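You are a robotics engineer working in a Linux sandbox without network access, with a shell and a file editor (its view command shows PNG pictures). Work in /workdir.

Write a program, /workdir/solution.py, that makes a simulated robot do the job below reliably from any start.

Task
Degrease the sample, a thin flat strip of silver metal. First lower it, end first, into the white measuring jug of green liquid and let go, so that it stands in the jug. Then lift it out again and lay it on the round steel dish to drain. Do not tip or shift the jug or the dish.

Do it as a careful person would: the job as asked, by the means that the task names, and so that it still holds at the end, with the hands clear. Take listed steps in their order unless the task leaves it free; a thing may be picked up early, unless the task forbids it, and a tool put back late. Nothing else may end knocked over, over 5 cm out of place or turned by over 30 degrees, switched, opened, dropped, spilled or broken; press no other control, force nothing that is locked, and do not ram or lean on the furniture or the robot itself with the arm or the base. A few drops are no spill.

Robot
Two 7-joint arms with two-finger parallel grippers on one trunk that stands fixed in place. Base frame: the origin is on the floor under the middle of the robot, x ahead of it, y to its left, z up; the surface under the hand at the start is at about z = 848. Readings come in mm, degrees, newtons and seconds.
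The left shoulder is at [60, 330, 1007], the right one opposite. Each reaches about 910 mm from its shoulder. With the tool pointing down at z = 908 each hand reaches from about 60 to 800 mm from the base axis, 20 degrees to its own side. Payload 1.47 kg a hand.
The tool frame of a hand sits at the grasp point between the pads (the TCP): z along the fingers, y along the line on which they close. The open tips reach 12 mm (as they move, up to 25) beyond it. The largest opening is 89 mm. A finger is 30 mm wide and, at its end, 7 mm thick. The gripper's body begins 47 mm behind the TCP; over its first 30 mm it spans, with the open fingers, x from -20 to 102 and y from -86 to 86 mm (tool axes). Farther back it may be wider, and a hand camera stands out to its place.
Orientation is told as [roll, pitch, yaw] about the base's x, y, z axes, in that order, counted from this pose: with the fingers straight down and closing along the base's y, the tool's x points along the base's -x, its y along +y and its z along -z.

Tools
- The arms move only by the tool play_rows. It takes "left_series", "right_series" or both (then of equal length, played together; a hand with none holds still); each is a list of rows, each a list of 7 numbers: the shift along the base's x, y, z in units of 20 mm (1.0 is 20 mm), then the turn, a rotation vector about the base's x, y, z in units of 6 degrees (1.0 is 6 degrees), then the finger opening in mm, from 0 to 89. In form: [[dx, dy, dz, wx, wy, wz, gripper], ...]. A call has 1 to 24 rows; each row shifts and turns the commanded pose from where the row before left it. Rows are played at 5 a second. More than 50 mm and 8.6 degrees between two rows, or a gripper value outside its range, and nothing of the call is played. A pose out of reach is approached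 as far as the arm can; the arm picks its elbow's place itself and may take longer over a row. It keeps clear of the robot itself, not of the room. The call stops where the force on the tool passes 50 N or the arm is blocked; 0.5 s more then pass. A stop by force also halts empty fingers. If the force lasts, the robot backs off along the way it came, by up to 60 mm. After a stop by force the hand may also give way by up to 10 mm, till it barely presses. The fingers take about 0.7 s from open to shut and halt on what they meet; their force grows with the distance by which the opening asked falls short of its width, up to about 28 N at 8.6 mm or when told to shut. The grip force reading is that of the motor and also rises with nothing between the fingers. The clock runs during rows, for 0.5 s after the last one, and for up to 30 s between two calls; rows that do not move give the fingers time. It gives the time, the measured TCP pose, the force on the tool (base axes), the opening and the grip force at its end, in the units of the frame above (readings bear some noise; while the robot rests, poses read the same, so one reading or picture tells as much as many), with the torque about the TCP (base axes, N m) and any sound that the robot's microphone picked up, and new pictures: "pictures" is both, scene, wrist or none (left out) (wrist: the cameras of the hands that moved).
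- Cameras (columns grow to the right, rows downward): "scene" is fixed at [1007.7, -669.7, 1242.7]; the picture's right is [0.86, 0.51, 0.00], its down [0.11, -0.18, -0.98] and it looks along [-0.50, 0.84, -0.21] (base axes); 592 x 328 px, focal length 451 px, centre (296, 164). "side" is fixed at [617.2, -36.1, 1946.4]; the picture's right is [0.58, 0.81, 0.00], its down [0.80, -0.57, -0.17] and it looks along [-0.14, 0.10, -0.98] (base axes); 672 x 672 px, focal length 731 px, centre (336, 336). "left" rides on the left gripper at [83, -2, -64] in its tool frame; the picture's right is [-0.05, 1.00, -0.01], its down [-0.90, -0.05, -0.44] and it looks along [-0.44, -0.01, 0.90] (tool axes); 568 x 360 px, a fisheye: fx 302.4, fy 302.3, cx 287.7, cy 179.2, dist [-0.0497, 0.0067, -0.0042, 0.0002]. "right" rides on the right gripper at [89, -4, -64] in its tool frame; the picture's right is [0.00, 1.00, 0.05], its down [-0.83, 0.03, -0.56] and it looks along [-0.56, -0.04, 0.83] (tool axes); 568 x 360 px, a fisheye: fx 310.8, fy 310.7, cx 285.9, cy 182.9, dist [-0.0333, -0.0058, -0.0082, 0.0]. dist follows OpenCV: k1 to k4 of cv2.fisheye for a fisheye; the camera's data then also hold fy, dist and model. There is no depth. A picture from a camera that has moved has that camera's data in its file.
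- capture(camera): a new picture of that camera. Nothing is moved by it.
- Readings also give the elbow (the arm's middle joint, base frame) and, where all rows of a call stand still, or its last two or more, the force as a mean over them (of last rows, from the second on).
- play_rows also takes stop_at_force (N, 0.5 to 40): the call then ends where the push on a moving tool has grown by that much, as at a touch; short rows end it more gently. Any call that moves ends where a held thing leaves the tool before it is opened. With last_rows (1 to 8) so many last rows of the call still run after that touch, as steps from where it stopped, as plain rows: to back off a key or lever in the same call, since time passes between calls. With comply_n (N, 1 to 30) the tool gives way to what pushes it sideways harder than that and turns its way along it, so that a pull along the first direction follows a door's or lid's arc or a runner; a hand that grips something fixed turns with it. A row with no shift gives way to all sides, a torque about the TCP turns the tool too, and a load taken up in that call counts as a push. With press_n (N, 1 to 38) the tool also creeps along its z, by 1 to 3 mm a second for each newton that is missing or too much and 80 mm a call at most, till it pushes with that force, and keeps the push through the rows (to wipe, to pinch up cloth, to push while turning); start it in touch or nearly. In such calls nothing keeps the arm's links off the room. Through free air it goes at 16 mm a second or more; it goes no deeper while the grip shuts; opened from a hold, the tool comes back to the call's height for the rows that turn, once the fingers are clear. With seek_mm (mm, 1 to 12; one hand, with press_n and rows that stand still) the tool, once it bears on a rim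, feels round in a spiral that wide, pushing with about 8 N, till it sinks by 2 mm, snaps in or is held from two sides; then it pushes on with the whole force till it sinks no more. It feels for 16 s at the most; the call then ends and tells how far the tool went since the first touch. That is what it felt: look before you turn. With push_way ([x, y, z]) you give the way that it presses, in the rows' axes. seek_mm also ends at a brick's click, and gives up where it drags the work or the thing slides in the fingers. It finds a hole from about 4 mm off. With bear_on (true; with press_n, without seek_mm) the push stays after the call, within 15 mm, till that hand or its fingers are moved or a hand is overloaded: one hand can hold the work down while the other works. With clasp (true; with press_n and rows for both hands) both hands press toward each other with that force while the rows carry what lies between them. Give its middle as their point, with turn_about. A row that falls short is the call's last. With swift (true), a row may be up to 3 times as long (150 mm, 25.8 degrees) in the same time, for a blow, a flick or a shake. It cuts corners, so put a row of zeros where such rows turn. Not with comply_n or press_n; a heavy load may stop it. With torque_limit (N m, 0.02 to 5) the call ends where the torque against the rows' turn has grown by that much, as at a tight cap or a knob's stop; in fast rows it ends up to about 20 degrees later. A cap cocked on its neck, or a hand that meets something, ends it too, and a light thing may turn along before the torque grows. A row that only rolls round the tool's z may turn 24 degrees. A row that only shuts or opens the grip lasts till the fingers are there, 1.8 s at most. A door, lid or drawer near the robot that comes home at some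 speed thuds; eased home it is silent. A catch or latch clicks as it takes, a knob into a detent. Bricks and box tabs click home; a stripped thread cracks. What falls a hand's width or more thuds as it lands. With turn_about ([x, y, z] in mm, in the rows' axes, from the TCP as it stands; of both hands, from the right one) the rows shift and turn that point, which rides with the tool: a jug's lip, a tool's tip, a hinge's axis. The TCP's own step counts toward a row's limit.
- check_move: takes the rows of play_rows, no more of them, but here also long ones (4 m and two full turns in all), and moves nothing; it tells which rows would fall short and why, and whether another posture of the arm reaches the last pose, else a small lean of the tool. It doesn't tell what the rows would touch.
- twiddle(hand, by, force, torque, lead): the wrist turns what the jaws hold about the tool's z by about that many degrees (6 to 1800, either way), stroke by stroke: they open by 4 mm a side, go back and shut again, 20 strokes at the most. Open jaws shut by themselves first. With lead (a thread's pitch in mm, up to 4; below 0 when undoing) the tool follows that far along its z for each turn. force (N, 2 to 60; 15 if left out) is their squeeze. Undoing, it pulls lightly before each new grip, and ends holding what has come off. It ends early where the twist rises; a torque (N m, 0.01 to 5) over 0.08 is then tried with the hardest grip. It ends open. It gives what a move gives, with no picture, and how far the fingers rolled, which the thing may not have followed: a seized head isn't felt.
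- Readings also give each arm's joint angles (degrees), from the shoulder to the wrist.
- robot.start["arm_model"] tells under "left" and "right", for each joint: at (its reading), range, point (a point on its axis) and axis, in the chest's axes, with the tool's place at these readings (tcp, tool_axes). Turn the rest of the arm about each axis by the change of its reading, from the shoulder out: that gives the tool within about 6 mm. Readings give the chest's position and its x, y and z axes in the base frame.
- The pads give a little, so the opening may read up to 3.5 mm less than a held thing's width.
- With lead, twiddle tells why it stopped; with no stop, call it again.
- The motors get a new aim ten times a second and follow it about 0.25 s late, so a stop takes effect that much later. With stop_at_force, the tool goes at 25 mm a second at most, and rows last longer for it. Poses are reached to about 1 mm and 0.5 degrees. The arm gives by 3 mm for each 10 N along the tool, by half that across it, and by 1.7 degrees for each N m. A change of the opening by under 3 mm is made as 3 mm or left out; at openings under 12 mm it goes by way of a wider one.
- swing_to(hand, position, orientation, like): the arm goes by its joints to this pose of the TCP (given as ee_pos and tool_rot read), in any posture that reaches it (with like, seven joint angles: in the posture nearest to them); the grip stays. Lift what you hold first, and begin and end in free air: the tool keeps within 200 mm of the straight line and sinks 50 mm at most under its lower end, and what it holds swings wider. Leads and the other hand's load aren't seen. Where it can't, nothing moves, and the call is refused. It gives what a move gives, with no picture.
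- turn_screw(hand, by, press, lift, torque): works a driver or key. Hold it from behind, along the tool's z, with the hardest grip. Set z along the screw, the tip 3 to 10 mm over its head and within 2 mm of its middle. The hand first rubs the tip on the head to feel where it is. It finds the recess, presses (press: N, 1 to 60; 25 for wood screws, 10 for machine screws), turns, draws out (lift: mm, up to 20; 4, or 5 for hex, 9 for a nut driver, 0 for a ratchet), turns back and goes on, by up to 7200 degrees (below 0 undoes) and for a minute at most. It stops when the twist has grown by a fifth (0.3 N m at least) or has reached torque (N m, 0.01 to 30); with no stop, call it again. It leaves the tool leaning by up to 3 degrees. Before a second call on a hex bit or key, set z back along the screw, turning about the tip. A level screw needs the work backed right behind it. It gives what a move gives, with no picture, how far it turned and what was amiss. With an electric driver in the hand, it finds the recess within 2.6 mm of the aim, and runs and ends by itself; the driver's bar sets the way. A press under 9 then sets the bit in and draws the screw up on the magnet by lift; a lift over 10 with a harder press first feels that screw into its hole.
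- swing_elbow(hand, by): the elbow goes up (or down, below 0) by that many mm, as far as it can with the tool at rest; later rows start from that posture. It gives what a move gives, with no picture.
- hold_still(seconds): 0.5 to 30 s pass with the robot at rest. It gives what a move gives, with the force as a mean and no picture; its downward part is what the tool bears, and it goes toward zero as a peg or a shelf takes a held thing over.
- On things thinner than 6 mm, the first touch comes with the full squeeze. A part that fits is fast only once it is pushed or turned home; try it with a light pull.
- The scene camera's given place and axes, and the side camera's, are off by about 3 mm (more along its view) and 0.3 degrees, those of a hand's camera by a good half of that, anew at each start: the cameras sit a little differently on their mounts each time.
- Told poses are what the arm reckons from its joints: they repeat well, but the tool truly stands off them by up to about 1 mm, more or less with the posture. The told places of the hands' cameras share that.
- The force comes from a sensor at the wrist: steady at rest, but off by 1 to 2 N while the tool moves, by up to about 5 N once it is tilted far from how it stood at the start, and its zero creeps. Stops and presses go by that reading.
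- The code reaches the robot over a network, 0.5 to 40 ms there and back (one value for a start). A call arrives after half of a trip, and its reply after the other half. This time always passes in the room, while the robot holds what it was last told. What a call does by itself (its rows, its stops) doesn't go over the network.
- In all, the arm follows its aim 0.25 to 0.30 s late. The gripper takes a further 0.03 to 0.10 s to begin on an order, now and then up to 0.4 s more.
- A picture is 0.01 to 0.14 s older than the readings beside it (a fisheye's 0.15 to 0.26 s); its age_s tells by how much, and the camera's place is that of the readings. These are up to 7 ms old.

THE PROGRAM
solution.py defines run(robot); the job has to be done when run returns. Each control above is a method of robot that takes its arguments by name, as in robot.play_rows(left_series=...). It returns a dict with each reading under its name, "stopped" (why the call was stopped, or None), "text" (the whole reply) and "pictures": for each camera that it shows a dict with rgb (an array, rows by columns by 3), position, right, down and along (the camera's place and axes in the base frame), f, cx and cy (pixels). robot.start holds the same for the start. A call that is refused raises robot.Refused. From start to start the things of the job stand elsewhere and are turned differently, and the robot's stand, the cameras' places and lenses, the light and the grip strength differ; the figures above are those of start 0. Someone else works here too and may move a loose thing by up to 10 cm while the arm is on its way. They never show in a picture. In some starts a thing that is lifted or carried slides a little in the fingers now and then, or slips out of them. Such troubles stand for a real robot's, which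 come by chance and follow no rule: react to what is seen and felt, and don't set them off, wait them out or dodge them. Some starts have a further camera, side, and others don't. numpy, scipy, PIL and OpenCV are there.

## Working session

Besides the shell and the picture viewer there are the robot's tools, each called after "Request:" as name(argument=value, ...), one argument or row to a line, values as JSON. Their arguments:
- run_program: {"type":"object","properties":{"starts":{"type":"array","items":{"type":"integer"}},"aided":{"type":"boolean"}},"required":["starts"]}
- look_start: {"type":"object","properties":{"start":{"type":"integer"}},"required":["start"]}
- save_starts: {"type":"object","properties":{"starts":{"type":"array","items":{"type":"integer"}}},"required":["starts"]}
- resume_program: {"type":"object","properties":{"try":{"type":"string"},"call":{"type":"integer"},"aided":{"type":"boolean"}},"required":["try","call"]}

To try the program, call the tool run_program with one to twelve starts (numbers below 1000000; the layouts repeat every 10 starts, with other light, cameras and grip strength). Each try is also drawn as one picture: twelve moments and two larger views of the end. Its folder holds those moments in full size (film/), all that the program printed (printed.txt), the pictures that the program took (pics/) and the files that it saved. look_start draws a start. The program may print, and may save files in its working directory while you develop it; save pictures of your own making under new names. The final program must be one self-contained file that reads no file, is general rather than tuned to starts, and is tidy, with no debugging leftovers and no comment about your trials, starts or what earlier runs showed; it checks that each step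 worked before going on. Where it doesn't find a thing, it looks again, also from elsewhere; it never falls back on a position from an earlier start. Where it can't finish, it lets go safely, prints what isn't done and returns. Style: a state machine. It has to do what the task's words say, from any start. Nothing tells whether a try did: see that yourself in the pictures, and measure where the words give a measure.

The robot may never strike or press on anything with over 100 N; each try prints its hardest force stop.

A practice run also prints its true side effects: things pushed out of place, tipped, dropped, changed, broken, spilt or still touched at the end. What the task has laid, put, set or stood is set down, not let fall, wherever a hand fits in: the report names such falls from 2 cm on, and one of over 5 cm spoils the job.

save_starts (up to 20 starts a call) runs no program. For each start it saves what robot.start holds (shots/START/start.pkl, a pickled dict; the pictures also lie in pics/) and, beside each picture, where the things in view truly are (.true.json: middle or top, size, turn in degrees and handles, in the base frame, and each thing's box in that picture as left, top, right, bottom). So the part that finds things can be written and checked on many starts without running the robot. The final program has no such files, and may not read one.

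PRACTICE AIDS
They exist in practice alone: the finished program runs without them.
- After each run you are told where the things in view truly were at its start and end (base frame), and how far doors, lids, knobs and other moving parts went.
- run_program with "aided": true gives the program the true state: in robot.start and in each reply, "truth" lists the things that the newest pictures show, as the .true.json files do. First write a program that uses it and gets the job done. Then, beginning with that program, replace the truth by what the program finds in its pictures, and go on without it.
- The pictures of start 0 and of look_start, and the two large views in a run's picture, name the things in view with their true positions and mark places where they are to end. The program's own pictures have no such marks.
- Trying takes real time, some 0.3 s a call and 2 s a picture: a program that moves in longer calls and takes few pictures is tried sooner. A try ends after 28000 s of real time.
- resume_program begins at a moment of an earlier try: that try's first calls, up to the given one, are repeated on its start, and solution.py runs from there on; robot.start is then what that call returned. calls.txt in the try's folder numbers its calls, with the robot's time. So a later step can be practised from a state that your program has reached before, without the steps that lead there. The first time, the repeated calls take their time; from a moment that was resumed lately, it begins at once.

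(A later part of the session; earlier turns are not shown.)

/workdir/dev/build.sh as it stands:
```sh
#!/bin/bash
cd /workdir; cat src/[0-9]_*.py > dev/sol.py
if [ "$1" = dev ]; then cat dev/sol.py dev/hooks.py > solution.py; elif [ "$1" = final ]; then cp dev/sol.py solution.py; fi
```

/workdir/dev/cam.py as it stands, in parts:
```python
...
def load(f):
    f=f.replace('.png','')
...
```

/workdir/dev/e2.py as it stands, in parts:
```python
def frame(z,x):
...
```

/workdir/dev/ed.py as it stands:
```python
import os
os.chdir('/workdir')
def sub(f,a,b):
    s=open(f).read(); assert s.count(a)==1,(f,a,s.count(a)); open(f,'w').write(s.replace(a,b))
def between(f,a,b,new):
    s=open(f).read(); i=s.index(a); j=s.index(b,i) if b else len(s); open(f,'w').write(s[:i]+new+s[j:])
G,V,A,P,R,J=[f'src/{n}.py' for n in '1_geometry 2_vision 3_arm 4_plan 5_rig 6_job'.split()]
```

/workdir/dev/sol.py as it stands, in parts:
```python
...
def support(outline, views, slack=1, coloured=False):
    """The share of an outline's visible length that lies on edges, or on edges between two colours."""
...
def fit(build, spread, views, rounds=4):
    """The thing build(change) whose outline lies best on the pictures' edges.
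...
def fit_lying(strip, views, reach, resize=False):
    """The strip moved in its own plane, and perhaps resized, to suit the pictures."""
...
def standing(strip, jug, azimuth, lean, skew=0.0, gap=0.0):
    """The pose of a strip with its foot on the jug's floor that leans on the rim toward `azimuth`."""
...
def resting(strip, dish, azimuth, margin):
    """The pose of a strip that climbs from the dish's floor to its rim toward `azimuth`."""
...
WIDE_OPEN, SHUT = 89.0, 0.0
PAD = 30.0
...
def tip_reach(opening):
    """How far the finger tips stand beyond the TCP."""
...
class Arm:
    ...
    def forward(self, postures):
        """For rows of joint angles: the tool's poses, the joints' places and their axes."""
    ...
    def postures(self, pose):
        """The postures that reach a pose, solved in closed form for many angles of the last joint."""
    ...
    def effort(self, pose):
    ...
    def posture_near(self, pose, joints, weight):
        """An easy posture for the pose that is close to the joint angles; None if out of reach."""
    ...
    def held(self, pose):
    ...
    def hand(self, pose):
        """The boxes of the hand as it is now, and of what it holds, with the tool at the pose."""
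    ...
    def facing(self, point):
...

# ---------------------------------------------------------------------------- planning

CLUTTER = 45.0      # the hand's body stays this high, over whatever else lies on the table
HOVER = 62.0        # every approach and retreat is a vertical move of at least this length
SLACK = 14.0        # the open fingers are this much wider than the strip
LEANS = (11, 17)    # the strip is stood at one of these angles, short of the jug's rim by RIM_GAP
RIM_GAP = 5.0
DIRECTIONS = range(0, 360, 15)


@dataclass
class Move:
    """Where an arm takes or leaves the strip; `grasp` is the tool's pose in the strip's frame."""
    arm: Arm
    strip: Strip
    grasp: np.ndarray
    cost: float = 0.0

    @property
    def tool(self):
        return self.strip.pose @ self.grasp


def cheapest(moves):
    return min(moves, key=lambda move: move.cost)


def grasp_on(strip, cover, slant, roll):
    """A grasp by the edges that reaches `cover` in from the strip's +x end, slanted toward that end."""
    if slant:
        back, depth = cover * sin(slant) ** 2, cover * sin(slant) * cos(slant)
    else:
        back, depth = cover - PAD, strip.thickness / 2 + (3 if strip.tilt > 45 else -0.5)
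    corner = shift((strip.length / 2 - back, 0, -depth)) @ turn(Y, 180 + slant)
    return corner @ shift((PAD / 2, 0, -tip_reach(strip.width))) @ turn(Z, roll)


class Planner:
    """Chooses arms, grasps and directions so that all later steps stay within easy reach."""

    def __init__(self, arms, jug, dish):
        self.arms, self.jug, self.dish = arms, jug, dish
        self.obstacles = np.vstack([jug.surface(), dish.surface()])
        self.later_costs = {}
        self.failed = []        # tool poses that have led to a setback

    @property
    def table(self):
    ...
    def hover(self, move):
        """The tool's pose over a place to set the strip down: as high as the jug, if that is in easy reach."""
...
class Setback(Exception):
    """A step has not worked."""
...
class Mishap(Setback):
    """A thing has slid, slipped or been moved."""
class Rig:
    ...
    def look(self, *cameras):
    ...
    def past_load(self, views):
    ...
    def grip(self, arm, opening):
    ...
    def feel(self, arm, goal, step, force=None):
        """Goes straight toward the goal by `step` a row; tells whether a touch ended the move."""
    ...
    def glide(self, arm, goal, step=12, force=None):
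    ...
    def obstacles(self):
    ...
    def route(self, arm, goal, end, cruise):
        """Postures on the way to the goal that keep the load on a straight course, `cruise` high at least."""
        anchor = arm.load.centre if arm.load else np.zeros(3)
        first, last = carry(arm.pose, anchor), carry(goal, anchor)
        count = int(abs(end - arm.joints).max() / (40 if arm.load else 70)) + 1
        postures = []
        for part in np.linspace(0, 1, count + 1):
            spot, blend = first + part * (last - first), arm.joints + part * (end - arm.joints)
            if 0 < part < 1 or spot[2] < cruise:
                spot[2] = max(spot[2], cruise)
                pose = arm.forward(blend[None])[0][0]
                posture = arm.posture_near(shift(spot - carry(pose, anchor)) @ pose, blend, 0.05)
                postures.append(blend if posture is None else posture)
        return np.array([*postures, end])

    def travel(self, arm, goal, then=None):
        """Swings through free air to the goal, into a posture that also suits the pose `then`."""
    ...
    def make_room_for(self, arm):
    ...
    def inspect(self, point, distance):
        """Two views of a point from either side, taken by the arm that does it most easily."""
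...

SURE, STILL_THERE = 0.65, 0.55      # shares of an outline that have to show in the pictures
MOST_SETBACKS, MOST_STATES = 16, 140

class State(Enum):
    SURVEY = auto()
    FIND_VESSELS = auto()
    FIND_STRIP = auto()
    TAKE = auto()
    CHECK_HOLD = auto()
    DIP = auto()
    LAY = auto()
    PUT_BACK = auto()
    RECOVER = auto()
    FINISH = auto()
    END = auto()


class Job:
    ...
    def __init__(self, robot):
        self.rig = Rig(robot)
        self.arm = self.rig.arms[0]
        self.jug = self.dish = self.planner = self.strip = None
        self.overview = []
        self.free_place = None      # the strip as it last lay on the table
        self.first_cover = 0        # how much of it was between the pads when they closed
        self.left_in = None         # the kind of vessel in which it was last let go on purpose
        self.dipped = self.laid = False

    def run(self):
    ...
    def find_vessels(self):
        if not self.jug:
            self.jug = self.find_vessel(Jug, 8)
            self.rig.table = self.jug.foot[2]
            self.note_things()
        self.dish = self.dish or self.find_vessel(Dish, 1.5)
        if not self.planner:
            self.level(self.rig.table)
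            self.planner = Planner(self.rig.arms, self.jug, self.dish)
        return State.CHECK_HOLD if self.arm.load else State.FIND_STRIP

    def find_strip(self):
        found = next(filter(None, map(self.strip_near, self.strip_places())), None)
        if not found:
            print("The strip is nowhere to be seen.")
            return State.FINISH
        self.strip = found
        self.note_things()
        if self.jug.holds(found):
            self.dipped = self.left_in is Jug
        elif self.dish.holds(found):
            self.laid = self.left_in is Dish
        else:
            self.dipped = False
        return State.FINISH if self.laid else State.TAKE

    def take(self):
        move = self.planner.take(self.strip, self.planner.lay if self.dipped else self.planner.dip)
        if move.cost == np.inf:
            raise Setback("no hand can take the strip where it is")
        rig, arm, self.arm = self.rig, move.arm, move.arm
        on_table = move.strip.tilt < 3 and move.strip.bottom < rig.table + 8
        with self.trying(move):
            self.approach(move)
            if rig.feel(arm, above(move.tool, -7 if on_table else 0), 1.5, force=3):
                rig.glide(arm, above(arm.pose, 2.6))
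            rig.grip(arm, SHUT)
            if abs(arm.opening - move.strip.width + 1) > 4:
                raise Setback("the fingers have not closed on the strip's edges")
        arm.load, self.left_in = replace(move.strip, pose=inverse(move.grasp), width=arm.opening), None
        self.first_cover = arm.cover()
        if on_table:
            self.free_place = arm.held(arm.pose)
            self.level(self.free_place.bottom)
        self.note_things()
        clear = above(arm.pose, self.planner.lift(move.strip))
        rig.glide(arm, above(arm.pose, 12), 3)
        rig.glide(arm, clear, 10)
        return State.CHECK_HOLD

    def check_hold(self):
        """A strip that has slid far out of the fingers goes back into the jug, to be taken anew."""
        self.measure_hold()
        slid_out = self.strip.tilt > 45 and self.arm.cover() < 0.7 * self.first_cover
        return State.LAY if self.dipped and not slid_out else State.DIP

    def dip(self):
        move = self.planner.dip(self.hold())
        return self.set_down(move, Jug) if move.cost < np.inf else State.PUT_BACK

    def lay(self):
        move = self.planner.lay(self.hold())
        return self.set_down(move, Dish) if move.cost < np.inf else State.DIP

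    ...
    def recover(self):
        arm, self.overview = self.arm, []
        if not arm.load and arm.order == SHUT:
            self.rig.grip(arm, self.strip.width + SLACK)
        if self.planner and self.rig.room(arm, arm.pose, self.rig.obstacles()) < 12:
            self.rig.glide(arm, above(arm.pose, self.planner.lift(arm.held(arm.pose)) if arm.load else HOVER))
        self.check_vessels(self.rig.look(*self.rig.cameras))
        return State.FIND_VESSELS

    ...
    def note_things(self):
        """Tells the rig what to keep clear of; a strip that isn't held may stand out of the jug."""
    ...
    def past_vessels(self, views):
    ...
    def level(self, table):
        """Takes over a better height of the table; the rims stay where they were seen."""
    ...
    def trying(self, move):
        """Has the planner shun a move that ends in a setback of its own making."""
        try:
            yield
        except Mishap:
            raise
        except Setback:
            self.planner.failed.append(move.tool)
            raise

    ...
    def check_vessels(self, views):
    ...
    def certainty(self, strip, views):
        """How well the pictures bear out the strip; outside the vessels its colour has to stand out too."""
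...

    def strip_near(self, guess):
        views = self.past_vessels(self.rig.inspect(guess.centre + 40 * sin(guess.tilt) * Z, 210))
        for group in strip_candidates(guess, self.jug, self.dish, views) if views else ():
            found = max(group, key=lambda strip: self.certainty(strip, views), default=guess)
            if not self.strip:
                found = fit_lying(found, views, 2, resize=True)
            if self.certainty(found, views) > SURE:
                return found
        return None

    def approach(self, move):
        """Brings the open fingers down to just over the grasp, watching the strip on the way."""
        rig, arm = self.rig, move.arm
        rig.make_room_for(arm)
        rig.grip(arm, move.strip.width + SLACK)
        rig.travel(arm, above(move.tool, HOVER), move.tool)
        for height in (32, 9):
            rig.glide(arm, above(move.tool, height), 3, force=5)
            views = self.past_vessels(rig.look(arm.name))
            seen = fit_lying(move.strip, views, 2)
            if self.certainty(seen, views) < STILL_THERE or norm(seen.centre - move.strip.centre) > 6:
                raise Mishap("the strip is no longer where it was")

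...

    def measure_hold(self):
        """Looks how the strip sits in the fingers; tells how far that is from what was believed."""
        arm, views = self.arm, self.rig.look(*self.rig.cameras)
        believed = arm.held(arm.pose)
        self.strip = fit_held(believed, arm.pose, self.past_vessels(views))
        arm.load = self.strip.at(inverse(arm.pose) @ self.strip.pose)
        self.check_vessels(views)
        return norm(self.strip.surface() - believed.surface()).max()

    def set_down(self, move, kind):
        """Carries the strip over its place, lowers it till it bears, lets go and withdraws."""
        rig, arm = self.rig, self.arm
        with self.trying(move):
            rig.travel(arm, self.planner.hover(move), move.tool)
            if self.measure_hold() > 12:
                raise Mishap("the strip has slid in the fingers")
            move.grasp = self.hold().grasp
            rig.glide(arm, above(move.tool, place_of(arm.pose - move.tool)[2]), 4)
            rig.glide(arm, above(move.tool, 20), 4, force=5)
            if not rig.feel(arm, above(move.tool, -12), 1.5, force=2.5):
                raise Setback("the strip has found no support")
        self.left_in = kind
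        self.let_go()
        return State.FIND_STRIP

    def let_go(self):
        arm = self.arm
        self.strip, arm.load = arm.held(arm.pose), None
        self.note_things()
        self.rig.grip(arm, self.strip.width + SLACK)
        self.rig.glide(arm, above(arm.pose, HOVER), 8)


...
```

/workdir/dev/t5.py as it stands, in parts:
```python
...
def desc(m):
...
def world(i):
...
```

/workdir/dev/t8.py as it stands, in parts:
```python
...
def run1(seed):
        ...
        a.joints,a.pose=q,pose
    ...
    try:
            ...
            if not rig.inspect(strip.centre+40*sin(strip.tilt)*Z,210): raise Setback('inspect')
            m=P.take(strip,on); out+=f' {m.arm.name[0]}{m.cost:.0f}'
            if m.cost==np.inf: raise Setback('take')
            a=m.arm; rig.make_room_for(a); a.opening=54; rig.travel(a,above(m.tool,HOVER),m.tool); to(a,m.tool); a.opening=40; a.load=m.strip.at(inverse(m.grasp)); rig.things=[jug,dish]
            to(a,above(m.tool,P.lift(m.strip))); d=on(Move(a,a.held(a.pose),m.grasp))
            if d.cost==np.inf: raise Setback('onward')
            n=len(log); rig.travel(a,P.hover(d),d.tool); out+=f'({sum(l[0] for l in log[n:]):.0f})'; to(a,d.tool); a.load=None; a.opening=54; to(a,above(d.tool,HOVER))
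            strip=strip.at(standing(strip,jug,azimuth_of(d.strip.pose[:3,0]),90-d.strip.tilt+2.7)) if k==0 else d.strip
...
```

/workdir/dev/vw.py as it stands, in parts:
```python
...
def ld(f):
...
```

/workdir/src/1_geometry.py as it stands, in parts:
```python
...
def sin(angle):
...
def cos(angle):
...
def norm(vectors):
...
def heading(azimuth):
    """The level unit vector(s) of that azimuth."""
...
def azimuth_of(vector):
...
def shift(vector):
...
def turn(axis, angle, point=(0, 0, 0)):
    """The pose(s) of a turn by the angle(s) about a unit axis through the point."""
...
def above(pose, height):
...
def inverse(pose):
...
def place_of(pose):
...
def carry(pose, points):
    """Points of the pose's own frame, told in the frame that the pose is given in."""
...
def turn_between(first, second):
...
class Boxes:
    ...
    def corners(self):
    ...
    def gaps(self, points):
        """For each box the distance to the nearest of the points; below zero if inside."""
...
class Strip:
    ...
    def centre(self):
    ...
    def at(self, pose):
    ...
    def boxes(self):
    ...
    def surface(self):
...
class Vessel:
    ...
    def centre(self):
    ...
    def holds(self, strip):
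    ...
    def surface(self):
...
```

```bash
cd /workdir/dev; python - <<'EOF'
from ed import *
between(R,'''                pose = arm.forward(blend[None])[0][0]
''','        return np.array([*postures, end])','''                pose = arm.forward(blend[None])[0][0]
                poses = [shift(spot - carry(pose, anchor) - nearer * heading(arm.facing(spot))) @ pose
                         for nearer in range(0, 200, 25)]
                easy = next((each for each in poses if arm.effort(each) < 2), None)
                postures.append(blend if easy is None else arm.posture_near(easy, blend, 0.05))
''')
open(P,'w').write('''# ---------------------------------------------------------------------------- planning

CLUTTER = 45.0      # the hand's body stays this high, over whatever else lies on the table
HOVER = 62.0        # every approach and retreat is a vertical move of at least this length
SLACK = 14.0        # the open fingers are this much wider than the strip
LEANS = (11, 17)    # the strip is stood at one of these angles, short of the jug's rim by RIM_GAP
RIM_GAP = 4.5
DIRECTIONS = range(0, 360, 15)


@dataclass
class Move:
    """Where an arm takes or leaves the strip; `grasp` is the tool's pose in the strip's frame."""
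    arm: Arm
    strip: Strip
    grasp: np.ndarray
    cost: float = 0.0

    @property
    def tool(self):
        return self.strip.pose @ self.grasp

    def to(self, pose):
        """The same hold with the strip at another pose, at the cost of the turn that leads there."""
        return Move(self.arm, self.strip.at(pose), self.grasp, norm(turn_between(self.strip.pose, pose)) / 150)


def cheapest(moves):
    return min(moves, key=lambda move: move.cost)


def grasp_at(strip, inset, depth, slant, roll):
    """The finger tips' middles `inset` from the strip's +x end and `depth` past its middle plane."""
    tips = shift((strip.length / 2 - inset, 0, -depth)) @ turn(Y, 180 + slant)
    return tips @ shift(-tip_reach(strip.width) * Z) @ turn(Z, roll)


def grasp_on(strip, cover, slant, roll):
    """A grasp by the edges that reaches `cover` in from the strip's +x end, slanted toward that end."""
    if slant:
        beyond = cover * cos(slant) / 2
        return grasp_at(strip, cover - beyond * cos(slant), beyond * sin(slant) + 1.5, slant, roll)
    return grasp_at(strip, cover - PAD / 2, strip.thickness / 2 + (3 if strip.tilt > 45 else -0.5), 0, roll)


def ways_round(strip):
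    """The strip with each end as its +x end and each face as its +z face, unless that points down."""
    turned = (strip.at(strip.pose @ turn(Z, end) @ turn(X, face)) for end, face in product((0, 180), repeat=2))
    return [each for each in turned if min(each.pose[2, 0], each.pose[2, 2]) > -0.7]


class Planner:
    """Chooses arms, grasps and directions so that all later steps stay within easy reach."""

    def __init__(self, arms, jug, dish, failed=()):
        """`failed` holds tool poses that have led to a setback."""
        self.arms, self.jug, self.dish, self.failed = arms, jug, dish, failed
        self.obstacles = np.vstack([jug.surface(), dish.surface()])
        self.later_costs = {}

    @property
    def table(self):
        return self.jug.foot[2]

    def later(self, key, plan):
        if key not in self.later_costs:
            self.later_costs[key] = plan().cost
        return self.later_costs[key]

    def lift(self, strip):
        """How far the strip has to rise from its pose before it may be carried sideways."""
        rims = [vessel.centre[2] + 25 - strip.bottom for vessel in (self.jug, self.dish)
                if strip.boxes().gaps(vessel.surface())[0] < 15]
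        return max([HOVER, *rims])

    def lifted(self, move):
        """The tool's pose with the strip lifted clear; where reach is short, a standing strip is also righted."""
        pose = above(move.strip.pose, self.lift(move.strip))
        if move.strip.tilt < 45 or move.arm.effort(pose @ move.grasp) < 2:
            return pose @ move.grasp
        righted = pose @ turn(Y, -azimuth_of(pose[2, ::2]), -move.strip.length / 2 * X)
        return min(pose @ move.grasp, righted @ move.grasp, key=move.arm.effort)

    def dip_cover(self, strip):
        """How much of the strip's end the fingers may cover and still stay above the jug's rim."""
        return np.clip(strip.length - (self.jug.height - self.jug.floor) / cos(LEANS[0]) - 6, 16, PAD)

    def finger_gap(self, move):
        near = self.obstacles[norm(self.obstacles - place_of(move.tool)) < 110]
        fingers = [move.arm.fingers(move.tool, move.strip.width + more) for more in (0, SLACK)]
        if fingers[0].corners()[..., 2].min() < min(self.table, move.strip.bottom) - 2:
            return -np.inf
        return min(boxes.gaps(near).min() for boxes in fingers)

    def pose_cost(self, arm, tool):
        body = arm.body(tool)
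        room = min(body.gaps(self.obstacles).min(), body.corners()[..., 2].min() - self.table - CLUTTER + 10)
        if room < 4:
            return np.inf
        failures = sum(norm(place_of(tool - other)) < 12 and norm(turn_between(tool, other)) < 15
                       for other in self.failed)
        return 3 * np.exp((4 - room) / 4) + arm.effort(tool) + 4 * failures

    def reach_cost(self, move):
        cost = self.pose_cost(move.arm, move.tool)
        if cost < np.inf:
            cost += max(map(move.arm.effort, (above(move.tool, HOVER), self.lifted(move))))
        return cost

    def grasp_for(self, arm, strip, slant, roll, covers):
        """The grasp of this kind that best weighs a firm hold against room for the fingers."""
        moves = []
        for cover in covers:
            move = Move(arm, strip, grasp_on(strip, cover, slant, roll))
            gap = self.finger_gap(move)
            move.cost = (max(PAD - cover, 0) / 5) ** 2 + max(3 - gap, 0) ** 2 + (slant / 34) ** 4
            moves.append(move)
            if gap > 3 or gap == -np.inf:
                break
        return cheapest(moves)

    def take(self, strip, onward):
        """The best way to take the strip for the step `onward`."""
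        covers = np.arange(PAD if onward == self.lay else self.dip_cover(strip), 9, -1.5)
        if onward == self.lay and not self.jug.holds(strip):
            covers = [(strip.length + PAD) / 2, *covers]
        moves = []
        for turned, arm, slant, roll in product(ways_round(strip), self.arms, (0, 20, 30, 40, 50, 60), (0, 180)):
            move = self.grasp_for(arm, turned, slant, roll, covers)
            if moves and move.cost >= cheapest(moves).cost:
                continue
            move.cost += self.reach_cost(move)
            if move.cost < np.inf:
                key = (onward.__name__, arm.name, slant, roll, move.grasp[0, 3] > strip.length / 4)
                move.cost += self.later(key, lambda: onward(move))
            moves.append(move)
        return cheapest(moves)

    def dip(self, hold):
        """The best way to stand the held strip in the jug, leaning away from the hand."""
        moves = []
        for lean, azimuth in product(LEANS, DIRECTIONS):
            move = hold.to(standing(hold.strip, self.jug, azimuth, lean, gap=RIM_GAP))
            move.cost += (lean - LEANS[0]) / 2 + self.reach_cost(move)
            moves.append((move, (azimuth, lean + 3)))
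        best = replace(hold, cost=np.inf)
        for move, settled in sorted(moves, key=lambda option: option[0].cost):
            if move.cost + 2 < best.cost:
                strip = hold.strip.at(standing(hold.strip, self.jug, *settled))
                move.cost += self.later(settled, lambda: self.take(strip, self.lay))
                best = cheapest([best, move])
        return best

    def lay(self, hold):
        """The best way to lay the held strip on the dish, the held end as low as the fingers allow."""
        moves, alone = [], Planner(self.arms, self.dish, self.dish)
        for end, margin, contact, cost in ((0, 6, 0.5, 0), (180, 14, 0.36, 2)):
            rest = resting(hold.strip, self.dish, 0, margin) @ turn(Z, end)
            for raised in np.arange(0.5, 15, 0.5):
                pose = rest @ turn(Y, -raised, -contact * hold.strip.length * X)
                if alone.finger_gap(hold.to(pose)) > 2.5:
                    break
            for azimuth in DIRECTIONS:
                move = hold.to(turn(Z, azimuth, self.dish.foot) @ pose)
                move.cost += cost + raised / 8 + (self.reach_cost(move) if self.finger_gap(move) > 1 else np.inf)
                moves.append(move)
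        return cheapest(moves)

    def drag(self, strip, goal):
        """The best pinch of a lying strip with the finger tips' corners, and where it then slides toward the goal."""
        way, options = (goal - strip.centre) * (1, 1, 0), []
        for turned, arm, slant, roll in product(ways_round(strip), self.arms, range(0, 51, 10), (0, 180)):
            depth = strip.thickness / 2 - 0.5 - PAD / 2 * sin(slant)
            pinch = Move(arm, turned, grasp_at(turned, 25, depth, slant, roll), slant / 20)
            pinch.cost += self.reach_cost(pinch) if self.finger_gap(pinch) > 2 else np.inf
            for swerve in range(-60, 61, 20):
                step = min(norm(way), 80) * heading(azimuth_of(way) + swerve)
                path = [pinch.to(shift(part * step) @ turned.pose) for part in (0.3, 0.6, 1)]
                free = pinch.cost < np.inf and all(
                    min(self.finger_gap(move), move.strip.boxes().gaps(self.obstacles)[0]) > 8 for move in path)
                cost = max(self.pose_cost(arm, move.tool) for move in path) if free else np.inf
                options.append((replace(pinch, cost=pinch.cost + cost + abs(swerve) / 10), step))
        return min(options, key=lambda option: option[0].cost)


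''')
sub(J,"    TAKE = auto()\n","    TAKE = auto()\n    DRAW_NEAR = auto()\n")
sub(J,"        self.first_cover = 0 ","        self.first_place = None     # where it was first seen\n        self.first_cover = 0 ")
sub(J,"        self.dipped = self.laid = False\n","        self.failed = []            # tool poses that have led to a setback\n        self.dipped = self.laid = False\n")
sub(J,"self.planner.failed.append","self.failed.append")
sub(J,'''        if not self.planner:
            self.level(self.rig.table)
            self.planner = Planner(self.rig.arms, self.jug, self.dish)
''','''        self.level(self.rig.table)
        self.planner = Planner(self.rig.arms, self.jug, self.dish, self.failed)
''')
sub(J,'''        self.strip = found
''','''        self.strip, self.first_place = found, self.first_place or found
        self.planner = Planner(self.rig.arms, self.jug, self.dish, self.failed)
''')
between(J,'    def take(self):','    def check_hold(','''    def take(self):
        move = self.planner.take(self.strip, self.planner.lay if self.dipped else self.planner.dip)
        if move.cost > (AWKWARD if self.on_table(self.strip) else 1000):
            return State.DRAW_NEAR
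        self.grasp(move)
        move = self.hold()
        self.first_cover = self.arm.cover()
        self.rig.glide(self.arm, above(move.tool, 12), 3)
        self.rig.glide(self.arm, self.planner.lifted(move), 10)
        return State.CHECK_HOLD

    def draw_near(self):
        """Slides a strip that can't be taken back to its first place, or from there toward the robot."""
        strayed = norm(self.strip.centre - self.first_place.centre) > 25
        move, step = self.planner.drag(self.strip, self.first_place.centre if strayed else 450 * X)
        if move.cost == np.inf or not self.on_table(self.strip):
            raise Setback("no hand can take the strip where it is")
        self.grasp(move)
        self.rig.feel(self.arm, shift(step + Z) @ self.arm.pose, 4, force=5)
        self.let_go()
        if not strayed:
            self.first_place = self.strip
        return State.FIND_STRIP

''')
sub(J,"MOST_SETBACKS, MOST_STATES","AWKWARD = 30                        # a plan that costs more is a last resort\nMOST_SETBACKS, MOST_STATES") if False else None
sub(J,"MOST_SETBACKS, MOST_STATES = 16, 140","AWKWARD = 30                        # a plan that costs more is a last resort\nMOST_SETBACKS, MOST_STATES = 16, 140")
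between(J,'    def strip_near(','        for group in strip_candidates','''    def drift(self, vessel, views):
        """How far the pictures show a vessel off its place; nothing if they don't show it clearly."""
        seen = fit(lambda change: replace(vessel, foot=vessel.foot + (*change, 0)), [4, 4], views)
        return (seen.foot - vessel.foot) * (support(seen.outline, views) > SURE)

    def strip_near(self, guess):
        views = self.rig.inspect(guess.centre + 40 * sin(guess.tilt) * Z, 210)
        for vessel in (self.jug, self.dish):
            if norm((vessel.foot - guess.centre)[:2]) < vessel.radius:
                vessel.foot += self.drift(vessel, views)
        views = self.past_vessels(views)
''')
between(J,'    def approach(','    def measure_hold(','''    def on_table(self, strip):
        return strip.tilt < 3 and strip.bottom < self.rig.table + 8

    def approach(self, move):
        """Brings the open fingers down to just over the grasp, centring them on the strip on the way."""
        rig, arm = self.rig, move.arm
        rig.make_room_for(arm)
        rig.grip(arm, move.strip.width + SLACK)
        rig.travel(arm, above(move.tool, HOVER), move.tool)
        for height in (32, 9):
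            rig.glide(arm, above(move.tool, height), 3, force=5)
            views = self.past_vessels(rig.look(arm.name))
            seen = move.to(fit_lying(move.strip, views, 3).pose)
            offset, across = place_of(seen.tool - move.tool), move.tool[:3, 1]
            if self.certainty(seen.strip, views) < STILL_THERE or norm(offset[:2]) > 9:
                raise Mishap("the strip is no longer where it was")
            move.strip = move.strip.at(shift(offset @ across * across) @ move.strip.pose)

    def grasp(self, move):
        """Closes the fingers on the strip's edges; over the table, they first feel for its top."""
        rig, arm, self.arm = self.rig, move.arm, move.arm
        on_table = self.on_table(move.strip)
        with self.trying(move):
            self.approach(move)
            if rig.feel(arm, above(move.tool, -7 if on_table else 0), 1.5, force=3):
                rig.glide(arm, above(arm.pose, 2.6))
            rig.grip(arm, SHUT)
            if abs(arm.opening - move.strip.width + 1) > 4:
                raise Setback("the fingers have not closed on the strip's edges")
        arm.load, self.left_in = replace(move.strip, pose=inverse(move.grasp), width=arm.opening), None
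        self.strip = arm.held(arm.pose)
        if on_table:
            self.free_place = self.strip
            self.level(self.strip.bottom)
        self.note_things()

    def hold(self):
        return Move(self.arm, self.strip, inverse(self.arm.load.pose))

''')
sub(J,'''    def measure_hold(self):
        """Looks how the strip sits in the fingers; tells how far that is from what was believed."""
        arm, views = self.arm, self.rig.look(*self.rig.cameras)
        believed = arm.held(arm.pose)
''','''    def look_round(self):
        """New views from all cameras, that of the working hand first."""
        return self.rig.look(*sorted(self.rig.cameras, key=lambda name: name != self.arm.name))

    def measure_hold(self, views):
        """Finds how the strip sits in the fingers; tells how far that is from what was believed."""
        arm, believed = self.arm, self.arm.held(self.arm.pose)
''')
sub(J,"        self.measure_hold()\n","        self.measure_hold(self.look_round())\n")
sub(J,"self.check_vessels(self.rig.look(*self.rig.cameras))","self.check_vessels(self.look_round())")
between(J,'    def set_down(','    def let_go(','''    def set_down(self, move, vessel):
        """Carries the strip over its place, aims anew, lowers it till it bears, lets go and withdraws."""
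        rig, arm = self.rig, self.arm
        with self.trying(move):
            rig.travel(arm, self.planner.lifted(move), move.tool)
            views = self.look_round()
            if self.measure_hold(views) > 12:
                raise Mishap("the strip has slid in the fingers")
            move.grasp = self.hold().grasp
            if vessel:
                move.strip = move.strip.at(shift(self.drift(vessel, rig.past_load(views[:1]))) @ move.strip.pose)
            rig.glide(arm, self.planner.lifted(move), 4)
            rig.glide(arm, above(move.tool, 20), 4, force=5)
            if not rig.feel(arm, above(move.tool, -12), 1.5, force=2.5):
                raise Setback("the strip has found no support")
        self.left_in = type(vessel)
        self.let_go()
        return State.FIND_STRIP

''')
sub(J,"self.set_down(move, Jug)","self.set_down(move, self.jug)")
sub(J,"self.set_down(move, Dish)","self.set_down(move, self.dish)")
sub('dev/t8.py','P.hover(d)','P.lifted(d)')
sub('dev/t8.py','to(a,above(m.tool,P.lift(m.strip)))','to(a,P.lifted(m))')
sub('dev/t8.py',"out+=f' {m.arm.name[0]}{m.cost:.0f}'","out+=f' {m.arm.name[0]}{m.cost:.0f}s{abs(np.degrees(np.arctan2(-m.grasp[0,2],-m.grasp[2,2]))):.0f}'")
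sub('dev/t8.py',"if m.cost==np.inf: raise Setback('take')","if m.cost>30: g,st=P.drag(strip,450*X); raise Setback(f'take; drag {g.cost:.0f} {st}')")
EOF
bash build.sh dev; time OMP_NUM_THREADS=1 python t8.py 0 70; cat > p4.py <<'EOF'
from vw import *
o=''
for f in sorted(glob.glob('../runs/010*/v*measure_hold.pkl'))[:150]:
    d=ld(f); s=d['thing']
    for v in (d['jug'],d['dish']):
        if norm((s.centre-v.foot)[:2])<45 and f[17:20] in('130','134','141','139','142'):
            own=min(d['views'],key=lambda w:norm(w.eye-place_of(d['tool']))); own.blockers=[b for b in own.blockers if not isinstance(b,Vessel)]+[s]
            g=fit(lambda c:replace(v,foot=v.foot+(*c,0)),[4,4],[own]); T=d['truth']; k=type(v).__name__.lower()
            want=(s.centre-T['bar']['c'])+(T[k]['c']-v.foot)
            o+=f"{f[17:24]} {k} {(g.foot-v.foot)[:2]} {support(g.outline,[own]):.2f} want {want[:2]} | "
print(o)
EOF
OMP_NUM_THREADS=1 python p4.py
```

```text
0: r7s0(158) l3s30(106) 11s | 1: l6s0(137) l3s20(143) 12s | 2: l5s0(139) l2s20(107) 5s | 3: r5s0(142) r2s20(123) 6s | 4: r20s0(119) r17s40(167) 7s | 5: r9s0(131) r6s20(165) 9s | 6: l9s0(135) r6s30(100) 11s | 7: l5s0(144) l2s20(137) 9s | 8: l8s0(209) r2s20(98) 4s | 9: l6s0(105) l2s20(76) 9s | 10: r5s0(129) r2s20(135) 6s | 11: l7s0(145) l3s20(162) 7s | 12: l8s0(131) l5s30(139) 8s | 13: l12s0(136) l8s30(128) 7s | 14: r13s0(131) r10s40(150) 8s | 15: l5s0(122) l2s20(113) 7s | 16: l5s0(108) l2s20(139) 8s | 17: r6s0(145) r2s20(109) 4s | 18: r8s0(134) r5s20(155) 6s | 19: l6s0(153) r3s30(92) 6s | 20: l6s0(139) l2s20(90) 7s | 21: l6s0(115) l3s20(171) 6s | 22: r9s0(134) r6s30(155) 9s | 23: r5s0(111) l2s20(96) 7s | 24: l5s0(120) l2s20(111) 6s | 25: r5s0(121) r2s20(98) 5s | 26: r6s0(144) r3s20(152) 6s | 27: r7s0(158) r4s30(156) 8s | 28: l5s0(120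) l2s20(139) 7s | 29: l7s0(133) l4s30(160) 5s | 30: l5s0(147) l2s20(153) 9s | 31: r8s0(90) l5s20(105) 13s | 32: r115s0
  FAIL take; drag inf [24.3 76.2  0. ] jug [ 691. -177.] 15 dish [638. 105.] strip [ 719. -296.] 165
 4s | 33: r6s0(160) r3s20(119) 5s | 34: r7s0(127) l3s30(101) 10s | 35: l8s0(127) r5s40(96) 11s | 36: r6s0(157) l3s20(114) 10s | 37: r6s0(127) r3s30(87) 7s | 38: l7s0(129) l4s30(161) 11s | 39: r5s0(145) l3s20(78) 11s | 40: r5s0(127) l2s20(84) 8s | 41: l8s0(158) l5s20(133) 8s | 42: r5s0(145) r2s20(106) 5s | 43: r10s0(160) r7s30(157) 9s | 44: r7s0(213) r3s0(87) 6s | 45: l7s0(144) l4s30(175) 6s | 46: r7s0(103) r4s20(170) 8s | 47: r5s0(125) l2s20(96) 6s | 48: r5s0(199) r2s20(121) 7s | 49: r5s0(216) l3s20(96) 6s | 50: l5s0(125) l2s20(124) 6s | 51: r5s0(123) l2s20(89) 8s | 52: r5s0(142) r2s20(150) 6s | 53: r7s0(133) l4s0(72) 4s | 54: l10s0(111) l7s20(144) 6s | 55: l5s0(134) l2s20(92) 7s | 56: r9s0(142) r5s40(180) 8s | 57: l6s0(146) r3s20(73) 6s | 58: l5s0(145) l2s20(120) 7s | 59: l6s0(147) l3s0(93) 9s | 60: linfs0
  FAIL take; drag 2 [-79.8   6.1   0. ] jug [ 686. -118.] 244 dish [576.  88.] strip [665. -16.] -154
 1s | 61: r6s0(136) r3s30(156) 10s | 62: r5s0(121) r2s20(116) 5s | 63: r5s0(105) r3s20(159) 8s | 64: l6s0(92) l3s0(89) 7s | 65: r5s0(236) l2s20(86) 8s | 66: l9s0(115) r6s40(115) 11s | 67: r6s0(128) r3s20(100) 9s | 68: r6s0(144) l3s20(83) 6s | 69: r6s0(162) l3s20(85) 6s
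130/v09 jug [0. 0.] 0.00 want [2.2 0.2] | 130/v15 jug [ 1.  -0.3] 0.69 want [1.2 0.1] | 130/v18 dish [ 1.5 -0.2] 0.85 want [5.7 1.3] | 134/v13 jug [ 0.9 -0.9] 0.23 want [ 1.  -0.7] | 134/v19 jug [ 0.8 -0.5] 0.49 want [2.2 0. ] | 134/v22 dish [0. 0.] 0.81 want [-0.5 -0.1] | 139/v13 jug [1.6 0.5] 0.55 want [ 1.1 -0.3] | 139/v24 jug [-0.9  2.5] 0.61 want [ 3.  -1.6] | 139/v27 jug [-0.2  2.5] 0.62 want [ 3. -2.] | 139/v38 jug [-0.2  2.7] 0.62 want [ 3.7 -0.9] | 139/v41 jug [ 3.1 -0.3] 0.71 want [ 3.7 -0.5] | 139/v47 jug [ 4.8 -0.8] 0.48 want [ 4.7 -1. ] | 139/v50 dish [-0.   0.6] 0.68 want [ 1.1 -0.4] | 141/v09 jug [3.8 3.1] 0.33 want [5.8 3.7] | 141/v33 jug [-1.8  4. ] 0.75 want [ 1.9 -0.5] | 141/v36 jug [-2.4  3.2] 0.77 want [ 1.6 -0.5] | 141/v42 jug [3.1 2.2] 0.58 want [1.6 3.4] | 141/v45 jug [3.  2.1] 0.66 want [2.1 2.4] | 141/v51 jug [2.9 1.3] 0.66 want [3.  2.5] | 141/v54 dish [-0.2  2.4] 0.81 want [2.1 3.2] | 142/v13 jug [ 1.2 -0.4] 0.46 want [ 1.7 -1. ] | 142/v19 jug [ 1.2 -0.4] 0.53 want [ 2.  -1.3] | 142/v22 dish [-0.  0.] 0.74 want [-1.4  2. ] | 
real	4m33.907s
user	8m59.426s
sys	0m0.373s
```

```bash
cd /workdir/dev; python - <<'EOF'
from ed import *
sub(P,"(slant / 34) ** 4","slant / 40 + (slant / 36) ** 4")
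sub(J,"(support(seen.outline, views) > SURE)","(support(seen.outline, views) > GLIMPSE)")
sub(J,"SURE, STILL_THERE = 0.65, 0.55      # shares","SURE, STILL_THERE, GLIMPSE = 0.65, 0.55, 0.3    # shares")
sub(J,"AWKWARD = 30                        #","AWKWARD = 30                                    #")
EOF
bash build.sh dev; cat > p5.py <<'EOF'
from t5 import *
arms,jug,dish,strip=world(4); P=Planner(arms,jug,dish); print(arms[0].spans[-1])
for az in (-15,0,15):
  s=strip.at(standing(strip,jug,az,14))
  for a in arms:
    for sl in (0,20,30,40,50):
        o=[]
        for r in (0,180):
            m=P.grasp_for(a,s,sl,r,np.arange(30,9,-1.5)); l=P.lay(m)
            o.append((m.cost+P.reach_cost(m)+l.cost,f"{az} {a.name} s{sl} r{r} grasp {m.cost:.1f} at {P.pose_cost(a,m.tool):.1f} hov {a.effort(above(m.tool,62)):.1f} lift {a.effort(P.lifted(m)):.1f} lay {l.cost:.1f} ({a.effort(l.tool):.1f} {a.effort(P.lifted(l)):.1f}) az {azimuth_of(l.strip.pose[:3,0]):.0f} rise {np.degrees(np.arcsin(l.strip.pose[2,0])):.1f}"))
        if az==0 or min(o)[0]<1e3: print(min(o)[1])
EOF
OMP_NUM_THREADS=1 python p5.py
```

```text
648.8136313456268
0 left s0 r0 grasp 0.4 at inf hov inf lift inf lay inf (inf inf) az 0 rise 15.9
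0 left s20 r0 grasp 1.4 at inf hov inf lift inf lay 3.8 (0.0 0.1) az 150 rise -8.7
0 left s30 r0 grasp 2.1 at inf hov inf lift inf lay 2.9 (0.3 1.1) az 165 rise 16.9
0 left s40 r0 grasp 3.6 at inf hov inf lift inf lay 1.8 (0.0 0.1) az 150 rise 18.4
0 left s50 r0 grasp 5.9 at inf hov inf lift inf lay 2.0 (0.0 0.1) az 135 rise 20.4
0 right s0 r0 grasp 0.4 at inf hov 0.2 lift 0.2 lay inf (inf inf) az 0 rise 15.9
0 right s20 r0 grasp 1.4 at 1.1 hov 0.2 lift 0.3 lay inf (inf inf) az 0 rise 15.4
0 right s30 r0 grasp 2.1 at 0.4 hov 0.5 lift 2.0 lay inf (inf inf) az 0 rise 16.9
0 right s40 r0 grasp 3.6 at 1.7 hov inf lift 0.3 lay 5.6 (0.4 0.7) az -150 rise -2.7
0 right s50 r0 grasp 5.9 at inf hov inf lift 1.8 lay 4.9 (0.1 0.1) az -150 rise -0.7
15 right s40 r0 grasp 3.7 at 2.1 hov 6.9 lift 0.6 lay 5.6 (0.4 0.7) az -150 rise -2.7
```

```bash
cd /workdir/dev; python - <<'EOF'
from ed import *
sub(P,"beyond = cover * cos(slant) / 2\n","beyond = min(cover * cos(slant) / 2, cover * cos(slant) - PAD / 2 + 2)\n")
sub(P,"beyond * sin(slant) + 1.5","beyond * sin(slant) + 0.5")
sub(P,"(0, 20, 30, 40, 50, 60), (0, 180)):\n            move =","SLANTS, (0, 180)):\n            move =")
sub(P,"DIRECTIONS = ","SLANTS = (0, 15, 25, 30, 35, 40, 50, 60)\nDIRECTIONS = ")
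sub(P,"HOVER = 62.0","HOVER = 58.0")
EOF
bash build.sh dev; cat > p5.py <<'EOF'
from t5 import *
arms,jug,dish,strip=world(4); P=Planner(arms,jug,dish)
for az in (-10,0,10,20):
  for lean in (12,16,22,30):
    m=P.take(strip.at(standing(strip,jug,az,lean)),P.lay); print(az,lean,*desc(m).split()[:5:2],end=' | ')
EOF
OMP_NUM_THREADS=1 python p5.py; echo;  OMP_NUM_THREADS=1 python t5.py 4 7 | sed 's/ q .*//'
```

```text
-10 12 right 10.3 35 | -10 16 right 13.2 35 | -10 22 right 21.7 30 | -10 30 INF | 0 12 right 10.2 35 | 0 16 right 12.3 35 | 0 22 right 20.3 30 | 0 30 INF | 10 12 right 10.7 35 | 10 16 right 12.8 35 | 10 22 right 21.0 30 | 10 30 INF | 20 12 right 10.3 35 | 20 16 right 12.5 35 | 20 22 right 20.7 30 | 20 30 INF | 
4 time 7.1
  pick right cost 13.7 slant -0 roll 180 gx 59 az 52 rise 0.0 tooltilt 0 strain 0.0
  dip  right cost 13.1 slant -0 roll 180 gx 59 az 0 rise 79.0 tooltilt 79 strain 0.1
  retr right cost 10.0 slant 35 roll 0 gx 65 az 0 rise 78.0 tooltilt 43 strain 0.4
  lay  right cost 5.8 slant 35 roll 0 gx 65 az -150 rise -6.2 tooltilt 41 strain 0.7
5 time 10.1
  pick right cost 10.0 slant -0 roll 180 gx 59 az -53 rise 0.0 tooltilt 0 strain 0.0
  dip  right cost 9.4 slant -0 roll 180 gx 59 az 15 rise 79.0 tooltilt 79 strain 0.1
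  retr right cost 6.3 slant 25 roll 0 gx 64 az 15 rise 78.0 tooltilt 53 strain 0.2
  lay  right cost 4.1 slant 25 roll 0 gx 64 az -150 rise -8.2 tooltilt 33 strain 0.1
6 time 14.4
  pick left cost 10.1 slant -0 roll 180 gx 59 az -147 rise 0.0 tooltilt 0 strain 0.0
  dip  left cost 9.4 slant -0 roll 180 gx 59 az -45 rise 79.0 tooltilt 79 strain 0.0
  retr right cost 6.4 slant 25 roll 0 gx 64 az -45 rise 78.0 tooltilt 53 strain 0.2
  lay  right cost 4.4 slant 25 roll 0 gx 64 az -150 rise -8.2 tooltilt 33 strain 0.3
```

```bash
cd /workdir/dev; python - <<'EOF'
from ed import *
between(J,"        move = self.planner.take(self.strip, self.planner.lay if","        self.grasp(move)\n        move = self.hold()",'''        planner = self.planner
        move = planner.take(self.strip, planner.lay if self.dipped else planner.dip)
        if self.dipped and move.cost > AWKWARD:
            move = cheapest([move, planner.take(self.strip, planner.dip)])
        if move.cost == np.inf or move.cost > AWKWARD and self.on_table(self.strip):
            return State.DRAW_NEAR
''')
EOF
bash build.sh dev; cat > sum.sh <<'EOF'
#!/bin/bash
# compact story of each try of a run
for f in /workdir/runs/$1*/printed.txt; do printf "\n%s:" $(basename $(dirname $f)); awk '/^    #/{n=$1} /^  PLAN/{printf " %s(%s%.0f s%s r%s)", $2,substr($3,1,1),$5,$7,$9} /^== (draw_near|put_back)/{printf " %s",$2} /^[A-Z_]+:|^END|^Done|^Not|^The|Error|!!/{printf " %s %s;", n, substr($0,1,70)}' $f | sed -e 's/the strip has //g; s/the strip is //g; s/\.0//g; s/stood in the jug and now lies on the dish.//; s/ out of the fingers//g; s/ in the fingers//g; s/no longer where it was/GONE/g; s/  */ /g' | cut -c1-${2:-700}; done
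EOF
```

```text
(no output)
```

Request:
run_program(
  starts=[136,138,139,141,147,144,145,148,150,153],
  aided=true,
)

```text
start 136: the program ran to its end; ended at 326 s after 226 calls; force stops 0; side effects: none; picture: runs/011_start136/film.png
truly, at the start (base frame, mm): marked flat bar middle [422.0, -134.0, 852.0], turned -147.0 degrees; measuring jug middle [645.0, -226.0, 904.0], turned -51.0 degrees; steel parts dish middle [853.0, -7.0, 870.0], turned -33.0 degrees
truly, at the end (base frame, mm): marked flat bar middle [842.0, -10.0, 881.0], turned -164.0 degrees; measuring jug middle [646.0, -226.0, 904.0], turned -51.0 degrees; steel parts dish middle [853.0, -7.0, 870.0], turned -33.0 degrees

start 138: the program ran to its end; ended at 294 s after 208 calls; force stops 0; side effects: none; picture: runs/011_start138/film.png
truly, at the start (base frame, mm): marked flat bar middle [732.0, 144.0, 861.0], turned -151.0 degrees; measuring jug middle [788.0, -86.0, 914.0], turned 143.0 degrees; steel parts dish middle [606.0, 11.0, 879.0], turned -49.0 degrees; wire brush middle [581.0, 180.0, 879.0], turned -161.0 degrees
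truly, at the end (base frame, mm): marked flat bar middle [617.0, 0.0, 891.0], turned -45.0 degrees; measuring jug middle [792.0, -85.0, 914.0], turned 145.0 degrees; steel parts dish middle [606.0, 11.0, 879.0], turned -49.0 degrees; lift table pump handle middle [279.0, -407.0, 795.0], turned to 0.0 degrees (shut 0.0, open 40.0)
truly, parts that move: lift table pump handle turns from 0 (shut) to 40 (open) degrees: 0 at the start, 0 to 0 on the way, 0 at the end

start 139: the program ran to its end; ended at 223 s after 137 calls; force stops 0; side effects: none; picture: runs/011_start139/film.png
truly, at the start (base frame, mm): marked flat bar middle [509.0, -116.0, 849.0], turned -145.0 degrees; measuring jug middle [614.0, 33.0, 901.0], turned -24.0 degrees; steel parts dish middle [736.0, 262.0, 867.0], turned 0.0 degrees
truly, at the end (base frame, mm): marked flat bar middle [728.0, 254.0, 878.0], turned -135.0 degrees; measuring jug middle [614.0, 33.0, 901.0], turned -24.0 degrees; steel parts dish middle [736.0, 262.0, 867.0], turned 0.0 degrees

start 141: the program ran to its end; ended at 597 s after 373 calls; force stops 0; side effects: none; picture: runs/011_start141/film.png
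truly, at the start (base frame, mm): marked flat bar middle [389.0, -45.0, 854.0], turned 72.0 degrees; measuring jug middle [614.0, -153.0, 906.0], turned 3.0 degrees; steel parts dish middle [748.0, 98.0, 872.0], turned -62.0 degrees
truly, at the end (base frame, mm): marked flat bar middle [418.0, -91.0, 854.0], turned 72.0 degrees; measuring jug middle [614.0, -153.0, 906.0], turned 3.0 degrees; steel parts dish middle [748.0, 98.0, 872.0], turned -62.0 degrees; sanding block middle [596.0, -283.0, 866.0], turned -94.0 degrees

start 147: the program ran to its end; ended at 391 s after 260 calls; force stops 0; side effects: none; picture: runs/011_start147/film.png
truly, at the start (base frame, mm): marked flat bar middle [482.0, -85.0, 849.0], turned 175.0 degrees; measuring jug middle [650.0, -162.0, 901.0], turned -125.0 degrees; steel parts dish middle [740.0, 180.0, 867.0], turned -174.0 degrees; sanding block middle [553.0, -254.0, 861.0], turned -92.0 degrees
truly, at the end (base frame, mm): marked flat bar middle [731.0, 174.0, 878.0], turned -150.0 degrees; measuring jug middle [647.0, -167.0, 901.0], turned -110.0 degrees; steel parts dish middle [740.0, 180.0, 867.0], turned -174.0 degrees; sanding block middle [553.0, -254.0, 861.0], turned -92.0 degrees

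start 144: the program ran to its end; ended at 195 s after 128 calls; force stops 0; side effects: none; picture: runs/011_start144/film.png
truly, at the start (base frame, mm): marked flat bar middle [536.0, -274.0, 853.0], turned 52.0 degrees; measuring jug middle [842.0, -142.0, 905.0], turned 35.0 degrees; steel parts dish middle [833.0, 115.0, 871.0], turned -155.0 degrees
truly, at the end (base frame, mm): marked flat bar middle [852.0, 124.0, 884.0], turned -150.0 degrees; measuring jug middle [843.0, -142.0, 905.0], turned 35.0 degrees; steel parts dish middle [833.0, 115.0, 871.0], turned -155.0 degrees

start 145: the program ran to its end; ended at 355 s after 318 calls; force stops 0; side effects: none; picture: runs/011_start145/film.png
truly, at the start (base frame, mm): marked flat bar middle [601.0, -205.0, 851.0], turned -53.0 degrees; measuring jug middle [729.0, 66.0, 903.0], turned 48.0 degrees; steel parts dish middle [852.0, -44.0, 869.0], turned 177.0 degrees
truly, at the end (base frame, mm): marked flat bar middle [815.0, -51.0, 884.0], turned -166.0 degrees; measuring jug middle [729.0, 66.0, 903.0], turned 48.0 degrees; steel parts dish middle [851.0, -43.0, 869.0], turned 178.0 degrees

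start 148: the program ran to its end; ended at 418 s after 364 calls; force stops 0; side effects: something was spilt; picture: runs/011_start148/film.png
truly, at the start (base frame, mm): marked flat bar middle [732.0, 144.0, 861.0], turned -151.0 degrees; measuring jug middle [788.0, -86.0, 914.0], turned 143.0 degrees; steel parts dish middle [606.0, 11.0, 879.0], turned -49.0 degrees
truly, at the end (base frame, mm): marked flat bar middle [795.0, -74.0, 924.0], turned -131.0 degrees; measuring jug middle [787.0, -55.0, 914.0], turned 137.0 degrees; steel parts dish middle [606.0, 11.0, 879.0], turned -49.0 degrees; lift table pump handle middle [279.0, -407.0, 795.0], turned to 0.0 degrees (shut 0.0, open 40.0)
truly, parts that move: lift table pump handle turns from 0 (shut) to 40 (open) degrees: 0 at the start, 0 to 0 on the way, 0 at the end

start 150: the program ran to its end; ended at 227 s after 135 calls; force stops 0; side effects: none; picture: runs/011_start150/film.png
truly, at the start (base frame, mm): marked flat bar middle [425.0, -7.0, 851.0], turned -1.0 degrees; measuring jug middle [638.0, -18.0, 903.0], turned 27.0 degrees; steel parts dish middle [794.0, 86.0, 869.0], turned 111.0 degrees
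truly, at the end (base frame, mm): marked flat bar middle [780.0, 87.0, 881.0], turned 180.0 degrees; measuring jug middle [638.0, -18.0, 903.0], turned 27.0 degrees; steel parts dish middle [794.0, 86.0, 869.0], turned 111.0 degrees; sanding block middle [570.0, -299.0, 863.0], turned -78.0 degrees

start 153: the program ran to its end; ended at 226 s after 161 calls; force stops 0; side effects: none; picture: runs/011_start153/film.png
truly, at the start (base frame, mm): marked flat bar middle [443.0, -157.0, 857.0], turned -42.0 degrees; measuring jug middle [799.0, -232.0, 909.0], turned -35.0 degrees; steel parts dish middle [626.0, -108.0, 875.0], turned -77.0 degrees
truly, at the end (base frame, mm): marked flat bar middle [637.0, -106.0, 886.0], turned -163.0 degrees; measuring jug middle [799.0, -232.0, 909.0], turned -36.0 degrees; steel parts dish middle [626.0, -108.0, 875.0], turned -77.0 degrees
```

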